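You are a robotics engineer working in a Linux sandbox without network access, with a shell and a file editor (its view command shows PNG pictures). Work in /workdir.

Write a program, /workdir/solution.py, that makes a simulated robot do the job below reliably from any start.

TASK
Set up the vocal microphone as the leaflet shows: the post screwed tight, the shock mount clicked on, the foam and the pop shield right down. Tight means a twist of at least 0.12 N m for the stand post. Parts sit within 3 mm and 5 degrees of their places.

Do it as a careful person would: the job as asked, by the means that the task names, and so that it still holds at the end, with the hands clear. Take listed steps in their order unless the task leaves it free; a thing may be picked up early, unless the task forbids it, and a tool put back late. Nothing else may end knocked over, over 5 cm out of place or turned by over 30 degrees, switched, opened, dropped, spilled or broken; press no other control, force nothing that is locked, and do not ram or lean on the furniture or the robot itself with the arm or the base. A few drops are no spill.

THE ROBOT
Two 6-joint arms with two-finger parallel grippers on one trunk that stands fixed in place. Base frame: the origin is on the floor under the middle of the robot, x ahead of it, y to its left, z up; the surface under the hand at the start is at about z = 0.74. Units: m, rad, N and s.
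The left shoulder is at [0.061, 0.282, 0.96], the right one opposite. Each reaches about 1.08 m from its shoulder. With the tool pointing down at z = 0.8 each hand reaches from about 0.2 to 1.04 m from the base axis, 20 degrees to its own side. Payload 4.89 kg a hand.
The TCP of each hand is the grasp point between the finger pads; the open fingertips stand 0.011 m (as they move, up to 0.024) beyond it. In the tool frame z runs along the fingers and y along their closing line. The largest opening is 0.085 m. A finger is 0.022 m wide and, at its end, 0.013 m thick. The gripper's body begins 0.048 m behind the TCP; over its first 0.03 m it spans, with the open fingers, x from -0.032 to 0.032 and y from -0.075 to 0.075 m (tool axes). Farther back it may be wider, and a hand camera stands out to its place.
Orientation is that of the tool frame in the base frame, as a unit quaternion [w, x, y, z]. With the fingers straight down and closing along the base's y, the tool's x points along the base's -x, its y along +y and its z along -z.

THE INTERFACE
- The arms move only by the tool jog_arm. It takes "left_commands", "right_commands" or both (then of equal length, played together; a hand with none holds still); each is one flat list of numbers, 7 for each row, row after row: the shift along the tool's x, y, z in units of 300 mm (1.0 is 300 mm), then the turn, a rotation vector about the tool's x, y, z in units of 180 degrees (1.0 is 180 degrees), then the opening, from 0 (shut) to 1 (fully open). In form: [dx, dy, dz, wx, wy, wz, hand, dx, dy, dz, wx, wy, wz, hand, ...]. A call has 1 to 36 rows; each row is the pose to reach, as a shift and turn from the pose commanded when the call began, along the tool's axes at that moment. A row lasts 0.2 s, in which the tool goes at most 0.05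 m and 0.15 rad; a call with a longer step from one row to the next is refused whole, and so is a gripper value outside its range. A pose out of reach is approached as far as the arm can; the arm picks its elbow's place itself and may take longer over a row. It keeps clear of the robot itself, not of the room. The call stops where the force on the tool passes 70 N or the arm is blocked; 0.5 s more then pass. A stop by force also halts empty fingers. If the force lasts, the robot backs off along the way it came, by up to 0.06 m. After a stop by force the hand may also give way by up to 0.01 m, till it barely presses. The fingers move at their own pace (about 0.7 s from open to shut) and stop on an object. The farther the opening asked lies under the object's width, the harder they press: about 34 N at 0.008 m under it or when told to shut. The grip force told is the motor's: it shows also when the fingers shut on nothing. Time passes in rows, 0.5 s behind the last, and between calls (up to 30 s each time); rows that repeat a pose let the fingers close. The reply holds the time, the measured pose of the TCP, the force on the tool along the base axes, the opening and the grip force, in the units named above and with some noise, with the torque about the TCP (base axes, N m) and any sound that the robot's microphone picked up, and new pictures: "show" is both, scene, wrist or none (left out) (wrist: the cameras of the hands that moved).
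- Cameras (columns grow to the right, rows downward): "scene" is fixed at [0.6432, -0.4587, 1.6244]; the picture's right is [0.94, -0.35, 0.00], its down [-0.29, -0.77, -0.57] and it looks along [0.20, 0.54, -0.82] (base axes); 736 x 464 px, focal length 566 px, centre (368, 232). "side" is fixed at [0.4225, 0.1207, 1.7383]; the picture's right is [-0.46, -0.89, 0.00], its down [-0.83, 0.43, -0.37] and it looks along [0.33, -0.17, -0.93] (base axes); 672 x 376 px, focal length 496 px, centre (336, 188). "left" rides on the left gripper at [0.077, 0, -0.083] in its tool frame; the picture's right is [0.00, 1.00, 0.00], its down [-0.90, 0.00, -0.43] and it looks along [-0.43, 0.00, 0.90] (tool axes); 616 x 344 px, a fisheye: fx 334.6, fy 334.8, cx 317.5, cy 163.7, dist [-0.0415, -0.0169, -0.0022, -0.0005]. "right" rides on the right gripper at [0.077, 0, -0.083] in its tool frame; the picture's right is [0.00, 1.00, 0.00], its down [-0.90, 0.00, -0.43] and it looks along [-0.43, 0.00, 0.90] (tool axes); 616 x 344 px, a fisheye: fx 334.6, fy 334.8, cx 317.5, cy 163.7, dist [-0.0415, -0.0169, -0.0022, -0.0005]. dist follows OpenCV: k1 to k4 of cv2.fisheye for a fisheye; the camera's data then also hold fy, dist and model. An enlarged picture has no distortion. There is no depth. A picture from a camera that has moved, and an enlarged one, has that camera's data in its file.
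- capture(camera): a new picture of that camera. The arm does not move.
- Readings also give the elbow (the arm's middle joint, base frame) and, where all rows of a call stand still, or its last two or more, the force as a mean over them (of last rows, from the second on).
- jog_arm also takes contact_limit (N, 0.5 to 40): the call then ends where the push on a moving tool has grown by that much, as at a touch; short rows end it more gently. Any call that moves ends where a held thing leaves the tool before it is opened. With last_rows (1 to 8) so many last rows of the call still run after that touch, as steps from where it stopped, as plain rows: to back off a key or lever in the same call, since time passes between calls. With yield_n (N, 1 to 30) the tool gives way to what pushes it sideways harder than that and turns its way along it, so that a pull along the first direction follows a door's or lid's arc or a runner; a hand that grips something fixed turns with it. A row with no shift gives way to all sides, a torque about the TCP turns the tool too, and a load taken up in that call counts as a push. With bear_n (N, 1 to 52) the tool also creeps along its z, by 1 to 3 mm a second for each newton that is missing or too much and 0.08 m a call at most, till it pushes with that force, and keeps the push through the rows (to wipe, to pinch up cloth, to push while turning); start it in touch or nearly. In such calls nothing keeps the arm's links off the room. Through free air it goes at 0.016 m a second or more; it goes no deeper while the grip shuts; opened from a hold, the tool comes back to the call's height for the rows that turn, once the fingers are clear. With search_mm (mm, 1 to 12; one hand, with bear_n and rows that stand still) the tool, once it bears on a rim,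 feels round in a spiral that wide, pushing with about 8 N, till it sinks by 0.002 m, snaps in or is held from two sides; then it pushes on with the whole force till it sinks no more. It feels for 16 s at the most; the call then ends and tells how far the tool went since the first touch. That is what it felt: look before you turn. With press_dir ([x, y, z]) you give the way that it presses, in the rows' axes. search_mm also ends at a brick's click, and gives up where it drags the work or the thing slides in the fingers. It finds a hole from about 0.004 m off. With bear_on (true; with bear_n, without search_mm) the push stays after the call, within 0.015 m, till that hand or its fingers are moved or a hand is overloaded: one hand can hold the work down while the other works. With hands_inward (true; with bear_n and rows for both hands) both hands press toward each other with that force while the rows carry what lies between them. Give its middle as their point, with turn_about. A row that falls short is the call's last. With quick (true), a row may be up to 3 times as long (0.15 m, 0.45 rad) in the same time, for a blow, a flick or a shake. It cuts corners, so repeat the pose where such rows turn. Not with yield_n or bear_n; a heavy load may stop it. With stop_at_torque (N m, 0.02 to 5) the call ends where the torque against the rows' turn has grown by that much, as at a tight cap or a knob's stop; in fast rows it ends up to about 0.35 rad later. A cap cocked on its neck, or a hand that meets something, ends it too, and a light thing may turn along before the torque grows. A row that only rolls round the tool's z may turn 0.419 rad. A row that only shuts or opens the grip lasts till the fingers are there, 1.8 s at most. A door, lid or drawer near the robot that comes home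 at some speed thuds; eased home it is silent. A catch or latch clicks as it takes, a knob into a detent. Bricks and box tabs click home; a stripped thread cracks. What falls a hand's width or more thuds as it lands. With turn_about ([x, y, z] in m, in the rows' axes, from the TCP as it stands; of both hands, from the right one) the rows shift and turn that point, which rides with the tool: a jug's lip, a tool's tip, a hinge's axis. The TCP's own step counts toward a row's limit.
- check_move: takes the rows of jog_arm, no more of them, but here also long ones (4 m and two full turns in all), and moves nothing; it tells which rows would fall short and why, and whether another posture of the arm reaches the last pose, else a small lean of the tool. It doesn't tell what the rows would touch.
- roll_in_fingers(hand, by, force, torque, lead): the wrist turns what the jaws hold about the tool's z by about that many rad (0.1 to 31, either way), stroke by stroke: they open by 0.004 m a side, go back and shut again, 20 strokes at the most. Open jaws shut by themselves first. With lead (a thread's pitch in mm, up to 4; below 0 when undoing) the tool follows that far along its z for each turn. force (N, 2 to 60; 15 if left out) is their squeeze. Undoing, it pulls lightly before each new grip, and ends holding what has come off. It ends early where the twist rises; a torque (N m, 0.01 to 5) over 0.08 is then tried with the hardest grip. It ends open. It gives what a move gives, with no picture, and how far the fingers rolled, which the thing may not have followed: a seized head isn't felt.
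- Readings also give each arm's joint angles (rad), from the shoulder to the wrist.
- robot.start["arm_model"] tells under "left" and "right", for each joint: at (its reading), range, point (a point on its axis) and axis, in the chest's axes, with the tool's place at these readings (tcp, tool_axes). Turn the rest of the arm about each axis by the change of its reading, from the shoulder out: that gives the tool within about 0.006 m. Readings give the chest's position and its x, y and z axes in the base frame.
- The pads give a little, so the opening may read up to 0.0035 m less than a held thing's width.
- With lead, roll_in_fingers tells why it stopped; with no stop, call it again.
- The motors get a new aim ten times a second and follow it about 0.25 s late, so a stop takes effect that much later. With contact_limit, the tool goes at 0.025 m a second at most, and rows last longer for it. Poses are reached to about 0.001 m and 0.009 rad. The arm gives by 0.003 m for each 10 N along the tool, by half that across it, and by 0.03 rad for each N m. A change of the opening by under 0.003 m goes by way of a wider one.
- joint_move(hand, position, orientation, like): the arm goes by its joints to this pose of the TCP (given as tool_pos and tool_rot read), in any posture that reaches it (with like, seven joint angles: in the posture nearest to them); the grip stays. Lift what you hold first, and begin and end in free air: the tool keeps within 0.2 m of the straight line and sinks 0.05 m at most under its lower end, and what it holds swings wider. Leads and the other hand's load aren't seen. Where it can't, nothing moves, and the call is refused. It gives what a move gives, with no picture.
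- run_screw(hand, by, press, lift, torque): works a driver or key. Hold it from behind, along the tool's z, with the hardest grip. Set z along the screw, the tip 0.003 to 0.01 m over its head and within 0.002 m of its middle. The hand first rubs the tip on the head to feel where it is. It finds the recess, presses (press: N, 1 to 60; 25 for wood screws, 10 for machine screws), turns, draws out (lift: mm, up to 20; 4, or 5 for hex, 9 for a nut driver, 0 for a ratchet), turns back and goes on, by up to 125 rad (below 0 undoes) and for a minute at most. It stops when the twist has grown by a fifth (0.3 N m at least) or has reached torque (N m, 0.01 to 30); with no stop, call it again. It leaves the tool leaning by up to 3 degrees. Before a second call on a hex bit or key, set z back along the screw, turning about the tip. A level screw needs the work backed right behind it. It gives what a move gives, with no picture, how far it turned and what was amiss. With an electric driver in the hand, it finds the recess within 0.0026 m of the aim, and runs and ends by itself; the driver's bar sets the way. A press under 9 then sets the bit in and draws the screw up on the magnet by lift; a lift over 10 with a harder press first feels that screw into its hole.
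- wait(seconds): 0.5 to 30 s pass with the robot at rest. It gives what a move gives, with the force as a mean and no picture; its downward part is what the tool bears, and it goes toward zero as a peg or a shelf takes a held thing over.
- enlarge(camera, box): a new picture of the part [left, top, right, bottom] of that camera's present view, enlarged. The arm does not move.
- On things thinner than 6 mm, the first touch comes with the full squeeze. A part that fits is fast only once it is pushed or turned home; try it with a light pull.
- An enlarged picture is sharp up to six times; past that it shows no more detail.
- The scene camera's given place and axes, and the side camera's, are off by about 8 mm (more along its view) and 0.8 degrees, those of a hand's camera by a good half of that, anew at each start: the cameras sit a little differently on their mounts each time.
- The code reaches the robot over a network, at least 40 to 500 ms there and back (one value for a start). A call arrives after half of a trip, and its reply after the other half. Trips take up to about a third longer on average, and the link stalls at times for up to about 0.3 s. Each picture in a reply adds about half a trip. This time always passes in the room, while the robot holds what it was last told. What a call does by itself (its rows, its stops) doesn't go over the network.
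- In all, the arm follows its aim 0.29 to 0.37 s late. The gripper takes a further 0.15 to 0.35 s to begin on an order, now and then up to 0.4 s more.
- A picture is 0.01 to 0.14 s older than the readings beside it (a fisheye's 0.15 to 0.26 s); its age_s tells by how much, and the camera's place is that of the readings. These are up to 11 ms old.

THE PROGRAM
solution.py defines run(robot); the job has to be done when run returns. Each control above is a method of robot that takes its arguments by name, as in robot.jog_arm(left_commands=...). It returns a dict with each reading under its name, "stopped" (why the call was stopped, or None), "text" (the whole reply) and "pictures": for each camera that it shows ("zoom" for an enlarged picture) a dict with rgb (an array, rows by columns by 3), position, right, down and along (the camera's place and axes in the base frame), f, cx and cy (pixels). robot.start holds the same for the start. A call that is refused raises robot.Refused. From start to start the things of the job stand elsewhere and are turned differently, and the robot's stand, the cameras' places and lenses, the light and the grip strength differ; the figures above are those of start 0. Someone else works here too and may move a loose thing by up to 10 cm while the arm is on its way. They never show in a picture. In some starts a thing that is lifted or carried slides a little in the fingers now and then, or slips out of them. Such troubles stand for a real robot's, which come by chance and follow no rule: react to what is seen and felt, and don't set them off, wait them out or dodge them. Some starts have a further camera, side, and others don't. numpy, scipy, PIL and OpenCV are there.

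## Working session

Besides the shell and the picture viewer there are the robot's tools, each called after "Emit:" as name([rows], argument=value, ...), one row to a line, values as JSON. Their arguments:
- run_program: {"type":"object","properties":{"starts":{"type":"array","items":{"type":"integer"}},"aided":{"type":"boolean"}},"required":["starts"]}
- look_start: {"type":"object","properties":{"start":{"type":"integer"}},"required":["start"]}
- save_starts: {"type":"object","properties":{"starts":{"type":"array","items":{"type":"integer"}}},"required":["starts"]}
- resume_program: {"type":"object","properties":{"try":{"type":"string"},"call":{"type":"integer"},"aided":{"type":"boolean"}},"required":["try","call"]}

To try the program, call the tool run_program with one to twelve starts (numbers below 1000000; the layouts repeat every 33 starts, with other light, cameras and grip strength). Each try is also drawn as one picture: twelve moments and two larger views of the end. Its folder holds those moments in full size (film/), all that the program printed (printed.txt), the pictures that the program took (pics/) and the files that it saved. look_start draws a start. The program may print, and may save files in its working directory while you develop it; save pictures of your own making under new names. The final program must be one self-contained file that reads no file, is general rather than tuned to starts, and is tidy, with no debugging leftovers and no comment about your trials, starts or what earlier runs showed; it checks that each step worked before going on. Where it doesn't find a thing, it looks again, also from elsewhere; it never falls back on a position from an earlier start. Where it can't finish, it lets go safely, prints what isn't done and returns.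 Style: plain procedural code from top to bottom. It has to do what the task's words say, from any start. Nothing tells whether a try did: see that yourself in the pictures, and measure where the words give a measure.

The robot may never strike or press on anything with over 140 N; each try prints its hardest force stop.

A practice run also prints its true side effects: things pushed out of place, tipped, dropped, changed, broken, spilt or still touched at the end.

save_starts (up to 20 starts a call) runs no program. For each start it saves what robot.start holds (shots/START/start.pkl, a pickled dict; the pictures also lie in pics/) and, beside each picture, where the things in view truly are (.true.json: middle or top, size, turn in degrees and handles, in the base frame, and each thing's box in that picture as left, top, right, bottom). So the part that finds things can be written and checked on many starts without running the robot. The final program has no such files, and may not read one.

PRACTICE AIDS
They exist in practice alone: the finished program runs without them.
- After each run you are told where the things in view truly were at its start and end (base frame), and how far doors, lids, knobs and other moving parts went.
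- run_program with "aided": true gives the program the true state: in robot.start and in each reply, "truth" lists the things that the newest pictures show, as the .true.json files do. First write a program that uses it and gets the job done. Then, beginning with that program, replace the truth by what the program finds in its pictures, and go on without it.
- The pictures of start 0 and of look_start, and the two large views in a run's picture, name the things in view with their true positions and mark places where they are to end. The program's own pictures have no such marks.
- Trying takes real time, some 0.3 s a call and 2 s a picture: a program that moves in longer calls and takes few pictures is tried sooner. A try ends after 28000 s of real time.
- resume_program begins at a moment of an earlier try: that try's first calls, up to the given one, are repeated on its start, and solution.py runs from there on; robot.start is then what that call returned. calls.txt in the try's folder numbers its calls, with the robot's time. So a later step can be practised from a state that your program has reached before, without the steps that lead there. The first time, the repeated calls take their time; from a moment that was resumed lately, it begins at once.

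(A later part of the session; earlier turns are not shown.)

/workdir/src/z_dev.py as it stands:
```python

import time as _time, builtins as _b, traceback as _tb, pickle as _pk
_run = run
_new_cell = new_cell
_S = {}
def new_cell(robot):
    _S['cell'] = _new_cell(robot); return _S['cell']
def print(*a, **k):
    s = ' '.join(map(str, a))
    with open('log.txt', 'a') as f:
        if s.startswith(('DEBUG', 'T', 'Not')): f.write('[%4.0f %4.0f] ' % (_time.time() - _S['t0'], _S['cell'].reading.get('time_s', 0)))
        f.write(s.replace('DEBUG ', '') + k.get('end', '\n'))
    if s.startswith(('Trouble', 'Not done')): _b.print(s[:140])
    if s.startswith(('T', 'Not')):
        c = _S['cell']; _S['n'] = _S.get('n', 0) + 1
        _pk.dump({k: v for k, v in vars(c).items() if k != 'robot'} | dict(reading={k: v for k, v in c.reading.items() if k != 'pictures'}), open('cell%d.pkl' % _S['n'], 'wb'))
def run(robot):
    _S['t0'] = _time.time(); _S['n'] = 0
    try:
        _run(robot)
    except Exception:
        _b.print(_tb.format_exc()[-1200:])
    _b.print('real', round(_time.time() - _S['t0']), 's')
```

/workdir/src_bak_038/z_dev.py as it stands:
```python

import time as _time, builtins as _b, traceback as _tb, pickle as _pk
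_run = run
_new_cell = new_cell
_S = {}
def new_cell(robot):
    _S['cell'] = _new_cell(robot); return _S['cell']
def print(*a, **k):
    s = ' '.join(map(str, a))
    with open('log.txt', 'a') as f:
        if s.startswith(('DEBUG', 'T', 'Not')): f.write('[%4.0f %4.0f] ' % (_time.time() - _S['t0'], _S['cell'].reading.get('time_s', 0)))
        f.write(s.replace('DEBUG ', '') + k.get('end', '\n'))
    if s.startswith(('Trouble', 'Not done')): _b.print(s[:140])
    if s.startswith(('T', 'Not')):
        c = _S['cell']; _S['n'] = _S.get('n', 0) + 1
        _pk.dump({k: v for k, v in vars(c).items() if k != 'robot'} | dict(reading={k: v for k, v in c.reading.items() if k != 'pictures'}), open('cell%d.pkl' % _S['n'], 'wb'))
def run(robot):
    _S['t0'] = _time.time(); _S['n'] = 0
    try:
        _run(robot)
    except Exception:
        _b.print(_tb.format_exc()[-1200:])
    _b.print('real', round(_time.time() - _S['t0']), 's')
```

```bash
cd /workdir && ls && wc -l src/*.py && cat build.py && cat faults.py && cat mk_test.py && cat rep.py
```

```text
__pycache__
build.py
cal7.npy
cell1.pkl
cell33.pkl
cell35.pkl
devlib.py
ed.py
expo.py
faults.py
fit0.py
grid.py
grid1.pkl
grid17.pkl
kin.py
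lab.py
lst.py
mc.py
mc_foam.pkl
mc_mic.pkl
mc_post.pkl
mc_shield.pkl
mclib.py
mk_test.py
mont.py
off.py
pics
pics.py
rect.py
rep.py
runs
shots
solution.py
src
src_bak_031
src_bak_038
start0
t.py
t2.py
t3.py
t4.py
t5.py
t6.py
test_shield.py
v
  101 src/a_head.py
  178 src/b_shapes.py
   75 src/c_arm.py
  179 src/d_see.py
   64 src/e_fit.py
  169 src/f_search.py
   56 src/g_clutter.py
  172 src/h_move.py
  144 src/i_look.py
  264 src/j_grasp.py
  232 src/k_mate.py
  111 src/m_run.py
   23 src/z_dev.py
 1768 total
import glob,sys,re
src=''.join(open(f).read().strip()+'\n\n\n' for f in sorted(glob.glob('/workdir/src/[a-y]_*.py'))).rstrip()+'\n'
if 'final' in sys.argv:
    src=''.join(l for l in src.splitlines(True) if 'DEBUG' not in l and not l.rstrip().endswith('# dbg'))
else:
    src+=open('/workdir/src/z_dev.py').read()
open('/workdir/solution.py','w').write(src)
compile(src,'solution.py','exec'); print(src.count('\n'),'lines')

import os as _os
_start = int(_os.getcwd().split('start')[-1]); _frng = np.random.default_rng(_start)
_todo = {p.name: _frng.uniform(0.0, 0.8) for p in STEPS if p.name in _DROP.get(_start, _DROP.get('all', ()))}
_travel = travel
def travel(cell, hand, goal, path=None):
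    held = cell.held[hand]
    if held and held.part.name in _todo:
        path = path or plan_path(cell, hand, goal)
        if path:
            k = int(_todo.pop(held.part.name) * len(path))
            if k: follow(cell, hand, path[:k])
            print('DEBUG DROP', held.part.name, tool_of(cell, hand)[:3, 3].round(3)); _S['dropped'] = held.part.name
            cell.robot.jog_arm(**{hand + '_commands': ([0] * 6 + [min(1, (held.width + 0.025) / 0.085)]) * 2})
            path = path[k:k + 2]; goal = path[-1]
    _travel(cell, hand, goal, path)
_NAMES = {'stand post': 'post', 'shock mount': 'shock mount', 'vocal microphone': 'microphone', 'foam windscreen': 'foam', 'pop shield': 'pop shield', 'round stand base': 'base'}
class _Proxy:
    def __init__(self, robot): self.robot = robot; self.last = {}
    def __getattr__(self, n): return getattr(self.robot, n)
    def enlarge(self, **k):
        r = self.robot.enlarge(**k); T = r.get('truth') or []
        for t in (T.get('things', []) if isinstance(T, dict) else T):
            n = _NAMES.get(t['name'])
            if n:
                v = (np.array(t['centre']), t['yaw'], t['tilt']); o = self.last.get(n)
                if o is None or norm(o[0] - v[0]) > 0.03 and not holder_of(_S['cell'], {p.name: p for p in PARTS}[n]) or n == 'post' and o[1] != v[1]:
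                    self.last[n] = v; print('DEBUG   TRUE', n, t['centre'], t['yaw'], t['tilt'])
        return r
_new_cell2 = new_cell
def new_cell(robot): return _new_cell2(_Proxy(robot))
# usage: mk_test.py RUN CELL BODYFILE  -> solution.py that resumes from that cell
import sys,os,pickle,re
run,n,body=sys.argv[1:4]
os.system('python /workdir/build.py')
t=pickle.load(open(f'/workdir/runs/{run}/cell{n}.pkl','rb'))['reading']['time_s']
calls=[(int(l.split()[0]),float(l.split()[1])) for l in open(f'/workdir/runs/{run}/calls.txt') if re.match(r'\d',l)]
k=max(i for i,s in calls if s<=t+0.05)
L=[l for l in open(f'/workdir/runs/{run}/calls.txt') if re.match(r'\d',l)]
while k<len(L) and 'enlarge' in L[k]: k+=1
print('time',t,'resume at call',k)
open('/workdir/solution.py','a').write(f'''
def _run(robot):
    cell = SimpleNamespace(**_pk.load(open('/workdir/runs/{run}/cell{n}.pkl', 'rb')))
    by = {{p.name: p for p in PARTS}}; cell.fitted = [by[p.name] for p in cell.fitted]; cell.robot = robot
    for h in cell.held.values():
        if h: h.part = by[h.part.name]
    _S['cell'] = cell
    test(cell)
'''+open(body).read())
import sys,re,glob
for d in sorted(glob.glob(f'/workdir/runs/{sys.argv[1]}_*')):
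    L=open(d+'/log.txt').read().splitlines(); print('==',d.split('/')[-1])
    g=[re.sub(r'.*grasp (.*) (left|right) cost (\S+) pitch (\S+)',lambda m:f'{m[1].split()[-1][:4]}:{m[2][0]}{m[4]}/{m[3]}',l) for l in L if ' grasp ' in l]
    print(' grasps',' '.join(g))
    print(' pushed',' '.join(re.sub(r'.*pushed (again )?\[(.*?)\].*',lambda m:('+' if m[1] else '')+m[2].split()[-1],l) for l in L if 'pushed' in l),
          '| twist',' '.join(l.split()[-1] for l in L if 'stroke' in l and l.split()[-1]!='0'), '| turn',' '.join(re.search(r'stroke (\S+)',l)[1] for l in L if 'stroke' in l and l.split()[-1]!='0'))
    print(' inspect',' '.join(re.sub(r'.*inspect (.*) \[(.*?)\] (\S+) (\S+)',lambda m:f'{m[1].split()[-1][:4]}:{m[2].split()[-1]}/{m[3]}/{m[4]}',l) for l in L if 'inspect' in l))
    for l in L:
        if 'Trouble' in l or 'Not done' in l: print(' ',l[-150:])
        m=re.search(r'held \[(.*?)\] (\S+)',l)
        if m and (max(abs(float(x)) for x in m[1].split())>3.5 or float(m[2])<0.6): print('  ',l[:11],l[l.index('held'):])
```

```bash
cd /workdir && cat src/a_head.py src/b_shapes.py src/c_arm.py src/d_see.py
```

```text
"""Sets up the vocal microphone: post, shock mount, microphone, foam and pop shield.

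The hand cameras are calibrated on the grid of the work board, and the parts are found by
matching their shapes to the pictures. For each part one hand works while the other watches.
"""
from itertools import combinations, product
from types import SimpleNamespace

import cv2
import numpy as np
from numpy.linalg import inv, norm
from scipy import ndimage
from scipy.spatial import cKDTree
from scipy.spatial.distance import cdist
from scipy.spatial.transform import Rotation

MM = 0.001
DEGREE = np.pi / 180
UP = np.array([0.0, 0.0, 1.0])
TABLE_TOP, BOARD_TOP = 0.740, 0.752
BOARD_HALF = np.array([0.175, 0.180])
GRID_PITCH = 0.05
WORK_LOW, WORK_HIGH = np.array([0.46, -0.48]), np.array([1.10, 0.54])


class Trouble(Exception):
    """A step did not go as planned."""


# ---------------------------------------------------------------- frames

def unit(v):
    return v / np.maximum(norm(v, axis=-1, keepdims=True), 1e-12)


def frame_of(position=(0, 0, 0), axes=np.eye(3)):
    frame = np.eye(4)
    frame[:3, :3], frame[:3, 3] = axes, position
    return frame


def motion(shift=(0, 0, 0), turn=(0, 0, 0)):
    return frame_of(shift, cv2.Rodrigues(np.array(turn, float))[0])


def spun(angle):
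    return motion(turn=UP * angle)


def raised(frame, height):
    return frame_of(UP * height) @ frame


def backed(frame, distance):
    return frame @ frame_of(-UP * distance)


def turn_of(frame):
    return Rotation.from_matrix(frame[:3, :3]).as_rotvec()


def apart(a, b):
    return norm(a[:3, 3] - b[:3, 3])


def angle_between(a, b):
    return norm(turn_of(inv(a) @ b))


def tilt_of(frame):
    return np.arccos(np.clip(frame[2, 2], -1, 1))


def along_axis(position, axis):
    """A frame with the given z axis, whose x axis points as far up as it can."""
    x = UP - axis * axis[2] if abs(axis[2]) < 0.9999 else np.array([1.0, 0, 0]) - axis * axis[0]
    return frame_of(position, np.c_[unit(x), np.cross(axis, unit(x)), axis])


def to_world(frame, points):
    return points @ frame[:3, :3].T + frame[:3, 3]


def to_local(frame, points):
    return (points - frame[:3, 3]) @ frame[:3, :3]


def lattice(*ranges):
    return np.stack(np.meshgrid(*ranges, indexing='ij'), -1)


def directions(count):
    """Directions spread evenly over the sphere."""
    z = 1 - 2 * (np.arange(count) + 0.5) / count
    angle = np.arange(count) * np.pi * (3 - np.sqrt(5))
    return np.c_[np.sqrt(1 - z * z) * np.cos(angle), np.sqrt(1 - z * z) * np.sin(angle), z]


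def level_directions(count):
    angle = np.arange(count) * 2 * np.pi / count
    return np.c_[np.cos(angle), np.sin(angle), 0 * angle]

# ---------------------------------------------------------------- shapes

def turned(outline, creases=(), frame=np.eye(4)):
    """A solid of revolution from its (radius, height) outline in mm, bottom first.
    The corners numbered in creases show as lines."""
    outline = np.array(outline, float)
    radius, low, high = outline[:, 0].max(), outline[:, 1].min(), outline[:, 1].max()
    section = np.float32(np.r_[outline, outline[::-1] * [-1, 1]])
    depth = [[-cv2.pointPolygonTest(section, (r, z), True) for r in np.arange(radius + 30)]
             for z in np.arange(low - 30, high + 30)]
    return SimpleNamespace(outline=outline * MM, creases=creases, depth=np.array(depth) * MM,
                           low=(low - 30) * MM, frame=frame, middle=UP * (low + high) / 2 * MM,
                           half=np.array([radius, radius, (high - low) / 2]) * MM)


def block(middle, size):
    """A box, in mm."""
    return SimpleNamespace(outline=None, frame=frame_of(np.array(middle) * MM), middle=np.zeros(3),
                           half=np.array(size) * MM / 2)


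def placed(shape, frame):
    return [SimpleNamespace(**{**vars(piece), 'frame': frame @ piece.frame}) for piece in shape]


def corners_of(shape):
    corners = []
    for piece in shape:
        if piece.outline is None:
            corners.append(to_world(piece.frame, lattice(*[(-1, 1)] * 3).reshape(-1, 3) * piece.half))
        else:
            rings = piece.outline[:, :1, None] * level_directions(16) + piece.outline[:, 1:, None] * UP
            corners.append(to_world(piece.frame, rings.reshape(-1, 3)))
    return np.concatenate(corners)


def distance_to(shape, points):
    """The signed distance from each point to the surface of a list of pieces."""
    result = np.ones(points.shape[:-1])
    for piece in shape:
        local = to_local(piece.frame, points)
        if piece.outline is None:
            over = np.abs(local) - piece.half
            gap = norm(np.maximum(over, 0), axis=-1) + np.minimum(over.max(-1), 0)
        else:
            row, col = (local[..., 2] - piece.low) / MM, np.hypot(local[..., 0], local[..., 1]) / MM
            i, j = np.clip(row, 0, len(piece.depth) - 1), np.minimum(col, piece.depth.shape[1] - 1)
            gap = ndimage.map_coordinates(piece.depth, [i, j], order=1) + np.hypot(row - i, col - j) * MM
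        result = np.minimum(result, gap)
    return result


def surface_points(shape, spacing=5 * MM):
    points = [np.zeros((0, 3))]
    for piece in shape:
        grid = lattice(*(np.linspace(-h, h, int(2 * h / spacing) + 2) for h in piece.half)).reshape(-1, 3)
        grid = to_world(piece.frame, grid + piece.middle)
        points.append(grid[np.abs(distance_to([piece], grid)) <= spacing / 2])
    return np.concatenate(points)


def ray_gap(shape, points, eye, start=1.5 * MM):
    """How closely the line from each point to the eye passes the shape; below zero it runs through it."""
    sight, length = unit(eye - points), norm(eye - points, axis=1)
    gap = np.ones(len(points))
    for piece in shape:
        radius, offset = norm(piece.half) + 3 * MM, to_world(piece.frame, piece.middle) - points
        nearest = (offset * sight).sum(1)
        near = (norm(offset - sight * nearest[:, None], axis=1) < radius) & (nearest + radius > start)
        if near.any():
            first = np.maximum(nearest[near] - radius, start)
            steps = np.linspace(first, np.minimum(nearest[near] + radius, length[near]), 32)
            samples = points[near] + sight[near] * steps[..., None]
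            gap[near] = np.minimum(gap[near], distance_to([piece], samples).min(0))
    return gap


def line_points(a, b, spacing):
    count = max(1, round(norm(b - a) / spacing))
    return a + np.outer((np.arange(count) + 0.5) / count, b - a), np.tile(unit(b - a), (count, 1))


def piece_lines(piece, eye, spacing):
    """Points and tangents of the lines that a piece may show to the eye, in its own frame."""
    if piece.outline is None:
        corners = np.unique(lattice(*[(-1, 1)] * 3).reshape(-1, 3) * piece.half + 0.0, axis=0)
        return [line_points(a, b, spacing) for a, b in combinations(corners, 2) if (a != b).sum() == 1]
    outline, lines = piece.outline, []
    normals = unit(np.diff(outline, axis=0)[:, ::-1] * [1, -1])
    bearing = np.arctan2(eye[1], eye[0])
    # A face of the outline looks at the eye where slope * cos(angle) exceeds its level.
    slope, level = normals[:, 0] * np.hypot(*eye[:2]), (normals * (outline[:-1] - [0, eye[2]])).sum(1)
    for k, (radius, height) in enumerate(outline[:-1]):
        if abs(level[k]) < slope[k]:
            for angle in bearing + np.arccos(level[k] / slope[k]) * np.array([-1, 1]):
                a, b = (np.array([r * np.cos(angle), r * np.sin(angle), z]) for r, z in outline[k:k + 2])
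                lines.append(line_points(a, b, spacing))
        if radius > 0:
            angles = np.linspace(0, 2 * np.pi, max(12, round(2 * np.pi * radius / spacing)), endpoint=False)
            before, after = (slope[face] * np.cos(angles) > level[face] for face in (k - 1, k))
            angles = bearing + angles[before | after if k in piece.creases else before != after]
            c, s = np.cos(angles), np.sin(angles)
            lines.append((np.c_[radius * c, radius * s, height + 0 * c], np.c_[-s, c, 0 * c]))
    return lines


def visible_edges(shape, eye, spacing):
    """The edge points of a shape that the eye sees, and their normals across the line of sight."""
    points, tangents = [], []
    for piece in shape:
        for p, t in piece_lines(piece, to_local(piece.frame, eye), spacing):
            points.append(to_world(piece.frame, p))
            tangents.append(t @ piece.frame[:3, :3].T)
    points = np.concatenate(points)
    across = np.cross(np.concatenate(tangents), unit(eye - points))
    seen = (norm(across, axis=1) > 0.15) & (ray_gap(shape, points, eye) > -0.3 * MM)
    return points[seen], unit(across[seen])


# ---------------------------------------------------------------- the parts
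#
# tint, tint_at: the kind of surface a part shows, and at what height. mark: a piece that tells its spin.
# on, seat: what it goes on, and where. depth: how far it slides to get there. push: the force for that.
# top: the height at which fingertips press it home, and their opening.

def grip(height, width, pitches, stand_offs, facing=0, cost=0):
    """A way to hold a part: across its axis at a height, the tool pitched from straight down that axis."""
    return SimpleNamespace(height=height * MM, width=width * MM, pitches=np.array(pitches) * DEGREE,
                           stand_offs=np.array(stand_offs) * MM, facing=facing * DEGREE, cost=cost)


BASE = SimpleNamespace(
    name='base', tint='dark', tint_at=0.012, on=None,
    shape=[turned([(0, 0), (70, 0), (70, 8), (68, 10.5), (55, 14), (35, 18.5), (14, 21), (4.6, 21), (4.6, 32),
                   (3.8, 33), (0, 33)], creases=(9,)),
           block((-57, 0, 24.9), (15.5, 23, 17.8)), block((-57, 0, 33.8), (5.8, 11.8, 0))],
    mark=turned([(0, 16), (9.5, 16), (9.5, 34), (0, 34)], creases=(2,), frame=frame_of((-0.057, 0, 0))))
POST = SimpleNamespace(
    name='post', tint='metal', tint_at=0.038, mark=None,
    shape=[turned([(0, 0), (11, 0), (11, 16), (8, 19), (8, 60), (4.9, 60), (4.9, 74.5), (3.6, 76), (0, 76)],
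                  creases=(4,))],
    on=BASE, seat=frame_of((0, 0, 0.021)), depth=0.012, push=6, top=None,
    grips=[grip(46, 16, [0], [0]), grip(42, 16, range(30, 136, 15), [0, 8, 16, 19], cost=1),
           grip(31, 16, [75, 90, 105], [16, 19], cost=2), grip(8, 22, [75, 90, 105], [16, 19], cost=3),
           grip(68, 9.8, [0, 30, 90], [17, 20], cost=4)])
MOUNT = SimpleNamespace(
    name='shock mount', tint='dark', tint_at=0.035, mark=None,
    shape=[turned([(0, 0), (12, 0), (12, 18), (23, 21), (23, 31), (29.5, 31), (29.5, 43), (23, 43), (23, 52),
                   (19.5, 52), (19.5, 24), (0, 24)])],
    on=POST, seat=frame_of((0, 0, 0.06)), depth=0.016, push=18, top=(0.052, 0.03),
    grips=[grip(37, 59, range(0, 181, 15), [2, 9])])
MIC = SimpleNamespace(
    name='microphone', tint='dark', tint_at=0.1, mark=None,
    shape=[turned([(0, 0), (17, 0), (19, 2), (19, 57), (19, 62), (19, 78), (19, 112), (16.5, 120), (11, 124.5),
                   (0, 125.5)], creases=(3, 4, 5))],
    on=MOUNT, seat=frame_of((0, 0, 0.0232)), depth=0.028, push=6, top=(0.1255, 0.0),
    grips=[grip(95, 38, [0, 15, 30], [0]), grip(66, 38, range(45, 136, 15), [0, 8, 13]),
           *(grip(height, 38, range(45, 136, 15), [0, 8, 13], cost=2) for height in (98, 40, 15))])
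FOAM = SimpleNamespace(
    name='foam', tint='orange', tint_at=0.035, mark=None,
    shape=[turned([(0, 55), (19.5, 55), (19.5, 0), (28, 0), (28, 55.5), (26.3, 61.5), (21, 66), (11, 68.3), (0, 69)],
                  creases=(2,))],
    on=MIC, seat=frame_of((0, 0, 0.071)), depth=0.055, push=6, top=(0.069, 0.0),
    grips=[grip(38, 56, range(0, 181, 15), [2, 9])])
NECK = turned([(0, 60), (3, 60), (3, 144), (0, 144)])
SHIELD = SimpleNamespace(
    name='pop shield', tint='dark', tint_at=0.0, mark=NECK,
    shape=[turned([(0, -1), (35, -1), (35, -4), (40, -4), (40, 4), (35, 4), (35, 1), (0, 1)],
                  frame=motion((0, 0, 0.184), (0, np.pi / 2, 0))),
           NECK, block((0, 0, 41.8), (12.6, 15.4, 39.4)), block((0, 0, 11), (4, 11, 22))],
    on=BASE, seat=frame_of((-0.057, 0, 0.016)), depth=0.018, push=6, top=None,
    grips=[grip(184, 8, range(0, 91, 15), [35], facing=90), grip(46, 16, [60, 75, 90], [8, 21], cost=3),
           grip(46, 13.5, [60, 75, 90], [8, 19], facing=90, cost=3),
           *(grip(height, 6, [90], [15, 21], cost=6) for height in (80, 105, 130))])
SHIELD_HOLDER = [block((0, 0, 10.5), (26, 32, 21))]
PARTS = [BASE, SHIELD, FOAM, MIC, MOUNT, POST]
STEPS = [POST, MOUNT, MIC, FOAM, SHIELD]

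# ---------------------------------------------------------------- the arms

SIDE = dict(left=1, right=-1)
OTHER = dict(left='right', right='left')
UPPER_ARM, FOREARM, WRIST_SIDE, WRIST_STEP, WRIST_TO_TCP = 0.425, 0.3922, 0.1333, 0.0997, 0.2417
JOINT_LOW = np.array([-1.5, -0.9, 0.3, -0.6, 0.45, -2.9])
JOINT_HIGH = np.array([1.5, 1.7, 2.5, 4.2, 2.7, 2.9])
FULL_OPENING = 0.085
CAMERA_AT = np.array([0.077, 0, -0.083])
HOUSING = [block((0, 0, -72), (44, 156, 48)), block((0, 68, -42), (32, 18, 16)), block((0, -68, -42), (32, 18, 16)),
           turned([(0, -240), (40, -240), (40, -85), (32, -55), (0, -55)]), block((-45, 0, -107), (24, 44, 40))]
CAMERA_BOX = [block((70, 0, -103), (64, 46, 50))]
# No hand goes where the robot's trunk is, or where the amplifier may stand on its right.
KEEP_OUT = [block((0, 0, 1000), (320, 2000, 2000)), block((300, -900, 600), (640, 560, 1200))]


def cross(a, b):
    return np.array([a[1] * b[2] - a[2] * b[1], a[2] * b[0] - a[0] * b[2], a[0] * b[1] - a[1] * b[0]])


def shoulder_of(hand):
    return np.array([0.06, 0.42 * SIDE[hand], 0.96])


def joints_for(hand, tool):
    """Pan, lift, elbow, wrist pitch, wrist yaw and roll for a tool pose, elbow up;
    an elbow angle of zero means out of reach."""
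    x, y, z = tool[:3, :3].T
    wrist = tool[:3, 3] - WRIST_TO_TCP * z - shoulder_of(hand)
    pan = np.arctan2(wrist[1], wrist[0]) + SIDE[hand] * np.arcsin(min(1, WRIST_SIDE / norm(wrist[:2])))
    out, across = np.array([np.cos(pan), np.sin(pan), 0]), np.array([-np.sin(pan), np.cos(pan), 0])
    step = unit(cross(z, across))
    wrist = wrist - WRIST_STEP * step
    span = np.hypot(wrist @ out, wrist[2])
    elbow = np.arccos(np.clip((span ** 2 - UPPER_ARM ** 2 - FOREARM ** 2) / (2 * UPPER_ARM * FOREARM), -1, 1))
    lift = np.arctan2(wrist @ out, wrist[2]) - np.arctan2(FOREARM * np.sin(elbow), UPPER_ARM + FOREARM * np.cos(elbow))
    pitch = np.arctan2(step[2], step @ out) + lift + elbow
    return np.array([pan, lift, elbow, pitch, np.arccos(np.clip(z @ across, -1, 1)), np.arctan2(step @ y, -step @ x)])


def arm_chain(hand, joints):
    """The tool pose for joint angles, and the corners of the arm from the shoulder to the wrist."""
    pan, lift, elbow, pitch, yaw, roll = joints
    out, across = np.array([np.cos(pan), np.sin(pan), 0]), np.array([-np.sin(pan), np.cos(pan), 0])
    shoulder, inward = shoulder_of(hand), -SIDE[hand] * WRIST_SIDE * across
    bend = shoulder + UPPER_ARM * (np.sin(lift) * out + np.cos(lift) * UP)
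    end = bend + FOREARM * (np.sin(lift + elbow) * out + np.cos(lift + elbow) * UP)
    step = np.cos(pitch - lift - elbow) * out + np.sin(pitch - lift - elbow) * UP
    wrist = end + inward + WRIST_STEP * step
    z = np.cos(yaw) * across + np.sin(yaw) * cross(across, step)
    x = np.sin(roll) * cross(step, z) - np.cos(roll) * step
    tool = frame_of(wrist + WRIST_TO_TCP * z, np.array([x, cross(z, x), z]).T)
    return tool, np.array([shoulder + inward, bend + inward, bend, end, end + inward, wrist])


def joint_margin(joints):
    return min((joints - JOINT_LOW).min(), (JOINT_HIGH - joints).min())


def arm_balls(corners):
    """Centres of balls of 7 cm radius that cover an arm's links."""
    return np.concatenate([np.linspace(a, b, int(norm(b - a) / 0.06) + 2)[1:] for a, b in zip(corners, corners[1:])])


def tip_reach(opening):
    """How far the fingertips stand beyond the TCP."""
    return 0.024 - 0.013 * (opening / FULL_OPENING) ** 2


def fingers(opening):
    side, tip = opening / 2 / MM, tip_reach(opening) / MM
    return [piece for sign in (1, -1) for piece in (block((0, sign * (side + 6.5), tip - 22), (22, 13, 44)),
                                                    block((0, sign * (side + 17), tip - 54), (38, 32, 24)))]


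# ---------------------------------------------------------------- pictures

def make_view(picture, hand, blockers):
    """A hand camera's picture with its pose as told, and a mask of where the robot's hands don't cover it."""
    axes = Rotation.from_matrix(np.c_[picture['right'], picture['down'], picture['along']]).as_matrix()
    told, rgb = frame_of(picture['position'], axes), np.asarray(picture['rgb'], np.uint8)
    view = SimpleNamespace(hand=hand, told=told, frame=told, focal=picture['f'], blockers=blockers, rgb=rgb,
                           centre=np.array([picture['cx'], picture['cy']]) - 0.5,
                           tone=np.log(rgb.astype(np.float32) + 20), mask=np.ones(rgb.shape[:2], np.float32))
    for corners in (corners_of([piece]) for piece in blockers):
        if to_local(told, corners)[:, 2].min() > 0.01:
            cv2.fillConvexPoly(view.mask, cv2.convexHull(project(view, corners).astype(np.int32)), 0)
    view.mask = cv2.erode(view.mask, np.ones((9, 9), np.uint8))
    return view


def project(view, points):
    local = to_local(view.frame, points)
    return (view.centre + view.focal * local[..., :2] / np.maximum(local[..., 2:], 1e-3)).astype(np.float32)


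def in_picture(view, pixels, border=2):
    return ((pixels > border) & (pixels < np.array(view.rgb.shape[1::-1]) - 1 - border)).all(-1)


def sample(image, pixels):
    flat = pixels.reshape(-1, 2)
    padded = np.resize(flat, (len(flat) // 4096 + 1, 4096, 2))
    values = cv2.remap(image, padded, None, cv2.INTER_LINEAR, borderMode=cv2.BORDER_CONSTANT)
    return values.reshape(-1, *image.shape[2:])[:len(flat)].reshape(*pixels.shape[:-1], *image.shape[2:])


def best_peaks(profiles, weights=1):
    """The place (with its fraction) and the height of the best local maximum in each row."""
    middle = profiles[:, 1:-1]
    peaks = (middle >= profiles[:, :-2]) & (middle > profiles[:, 2:])
    rows, k = np.arange(len(profiles)), (middle * peaks * weights).argmax(1) + 1
    before, top, after = (profiles[rows, k + d] for d in (-1, 0, 1))
    fraction = np.clip(0.5 * (before - after) / np.minimum(before - 2 * top + after, -1e-9), -0.5, 0.5)
    return k + fraction, top * peaks[rows, k - 1]


def find_features(view):
    """The lines of sight to a picture's features, in the camera's frame, and their looks."""
    grey = cv2.cvtColor(view.rgb, cv2.COLOR_RGB2GRAY)
    marks, looks = cv2.SIFT_create(2500, contrastThreshold=0.02).detectAndCompute(grey, np.uint8(view.mask))
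    if not marks:
        return None
    rays = np.c_[(cv2.KeyPoint_convert(marks) - 0.25 - view.centre) / view.focal, np.ones(len(marks))]
    return unit(rays), unit(np.sqrt(looks))


def crossings(a, b, rays_a, rays_b):
    """Where the lines of sight of two views pass each other: the points, the common normals and the gaps."""
    rays_a, rays_b, between = rays_a @ a.frame[:3, :3].T, rays_b @ b.frame[:3, :3].T, (b.frame - a.frame)[:3, 3]
    normals = np.cross(rays_a, rays_b)
    depths = (np.cross(between, rays_b) * normals).sum(1) / (normals * normals).sum(1)
    return a.frame[:3, 3] + rays_a * depths[:, None], unit(normals), unit(normals) @ between


def match_features(views, tolerance):
    """For each pair of views, by number, the lines of sight to the features that both show."""
    features, pairs = [find_features(view) for view in views], {}
    for k, m in combinations([k for k, found in enumerate(features) if found], 2):
        (rays, looks), (rays2, looks2), a, b = features[k], features[m], views[k].frame, views[m].frame
        ways, ways2 = rays @ a[:3, :3].T, rays2 @ b[:3, :3].T
        aside = np.abs(unit(np.cross(ways, (b - a)[:3, 3])) @ ways2.T)
        likeness = np.where(aside < tolerance, looks @ looks2.T, 0)
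        i, j = np.arange(len(rays)), likeness.argmax(1)
        good = (likeness[i, j] > 0.88) & (likeness.argmax(0)[j] == i) & (norm(np.cross(ways, ways2[j]), axis=1) > 0.15)
        rays, rays2 = rays[good], rays2[j[good]]
        depths = to_local(a, crossings(views[k], views[m], rays, rays2)[0])[:, 2]
        pairs[k, m] = rays[(depths > 0.1) & (depths < 1)], rays2[(depths > 0.1) & (depths < 1)]
    return pairs


# ---------------------------------------------------------------- calibration on the board

def find_board(views):
    """The board's rough pose: the rectangle that is bluer than the wood around it."""
    step = 4 * MM
    plane = lattice(*(np.arange(a, b, step) for a, b in zip(WORK_LOW, WORK_HIGH)), [BOARD_TOP])[:, :, 0]
    total, count = 0, 1e-3
    for view in views:
        pixels = project(view, plane)
        seen = sample(view.mask, pixels)
        total = total + seen * np.clip(sample(view.tone[..., 2] - view.tone[..., 0], pixels), -0.5, 0.1)
        count = count + seen
    blue = np.where(count > 0.5, total / count, -0.4).astype(np.float32)
    patch, found = lattice(*[np.arange(-72, 73) * step] * 2, [0])[:, :, 0], []
    for yaw in np.arange(-44, 45, 2) * DEGREE:
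        beyond = (np.abs(to_local(spun(yaw), patch)[..., :2]) - BOARD_HALF).max(-1)
        kernel = np.where(beyond < 0, 1.0 * (beyond > -0.03), -0.85 * (beyond < 0.03))
        score = cv2.filter2D(blue, -1, kernel / np.abs(kernel).sum(), borderType=cv2.BORDER_REPLICATE)
        found.append((score.max(), yaw, score.argmax()))
    _, yaw, place = max(found)
    return motion(plane.reshape(-1, 3)[place], UP * yaw)


def grid_offsets(view, ridges, board, reach):
    """Points on the board's grid lines, their normals, and how far off the picture shows the lines."""
    marks = lattice(np.arange(-3, 4) * GRID_PITCH, np.arange(-0.1625, 0.17, 0.025), [0]).reshape(-1, 3)
    points = to_world(board, np.r_[marks, marks[:, [1, 0, 2]]])
    across = np.repeat(board[:3, :2].T, len(marks), axis=0)
    lengthwise = np.cross(across, UP)
    offsets = np.arange(-reach, reach, 0.3 * MM)
    pixels = project(view, points[:, None, None] + across[:, None, None] * offsets[:, None, None]
                     + lengthwise[:, None, None] * np.linspace(-0.01, 0.01, 21)[:, None])
    strips = sample(ridges, pixels)
    profiles = strips.mean(2)
    place, height = best_peaks(profiles)
    plain = (strips.std(2).max(1) < 0.016) & (profiles.min(1) > -0.014)
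    good = in_picture(view, pixels).all((1, 2)) & plain & (height > 0.004) & (height < 0.028)
    normals = unit(np.cross(lengthwise, points - view.frame[:3, 3]))
    errors = (offsets[0] + place * 0.3 * MM) * (normals * across).sum(1)
    return points[good], normals[good], errors[good]


def correct(cell, view):
    view.frame = frame_of(cell.offset[view.hand]) @ view.told @ cell.mounting[view.hand]


def calibrate(cell, views):
    """Solves for the board's pose, each camera's mounting and each arm's offset, from the board's grid
    and from features that several pictures show. Tells whether enough of them agree."""
    rough, pairs, ridges = find_board(views), match_features(views, 0.04), []
    for view in views:
        grey = view.tone.mean(2)
        ridges.append(np.clip(cv2.GaussianBlur(grey, (0, 0), 0.8) - cv2.GaussianBlur(grey, (0, 0), 2.5), -0.03, 0.03))
    # Unknowns: board x, y, yaw; for each hand its offset, camera shift and camera turn; the same for each view.
    spread = np.r_[0.02, 0.02, 0.05, np.tile([2, 2, 1, 5, 5, 10, 8, 8, 8], 2) * MM,
                   np.tile([0.2, 0.2, 0.2, 0.7, 0.7, 0.7], len(views)) * MM]
    first = dict(left=3, right=12)
    x = np.zeros(len(spread))

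    def apply():
        cell.board = rough @ motion((x[0], x[1], 0), UP * x[2])
        for hand, i in first.items():
            cell.offset[hand], cell.mounting[hand] = x[i:i + 3], motion(x[i + 3:i + 6], x[i + 6:i + 9])
        for k, view in enumerate(views):
            correct(cell, view)
            view.frame = view.frame @ motion(*x[21 + 6 * k:27 + 6 * k].reshape(2, 3))

    def effects(k, points, normals):
        # How far each unknown moves a view's line of sight at each point, along the normal.
        frame, i, rows = views[k].frame, first[views[k].hand], np.zeros((len(points), len(x)))
        camera = np.c_[normals @ frame[:3, :3], np.cross(points - frame[:3, 3], normals) @ frame[:3, :3]]
        rows[:, i:i + 9], rows[:, 21 + 6 * k:27 + 6 * k] = np.c_[normals, camera], camera
        return rows

    for reach in np.array([16, 16, 10, 6, 4, 3, 3]) * MM:
        apply()
        equations = []
        for k, view in enumerate(views):
            points, normals, errors = grid_offsets(view, ridges[k], cell.board, reach)
            rows = -effects(k, points, normals)
            rows[:, :3] = np.c_[normals @ rough[:3, :2], np.cross(points - cell.board[:3, 3], normals)[:, 2]]
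            equations.append((rows, errors, np.ones(len(errors))))
        for (k, m), rays in pairs.items():
            points, normals, gaps = crossings(views[k], views[m], *rays)
            rows = effects(k, points, normals) - effects(m, points, normals)
            equations.append((rows, gaps, np.full(len(gaps), 0.15)))
        (rows, errors, weights), step = map(np.concatenate, zip(*equations)), np.zeros(len(x))
        for scale in reach / np.array([2, 4, 8, 12]):
            weighted = rows.T * weights / (scale ** 2 + (errors - rows @ step) ** 2)
            step = np.linalg.solve(weighted @ rows + np.diag(spread ** -2), weighted @ errors - x / spread ** 2)
        x = x + step
    apply()
    support = (rows[np.abs(errors - rows @ step) < 0.3 * MM] != 0).sum(0)[[0, *first.values()]]
    print('DEBUG support', support)
    return support.min() > 150


def ground_at(cell, points):
    """The height of the table or the board under each point."""
    on_board = (np.abs(to_local(cell.board, points)[..., :2]) < BOARD_HALF).all(-1)
    return np.where(on_board, BOARD_TOP, TABLE_TOP)
```

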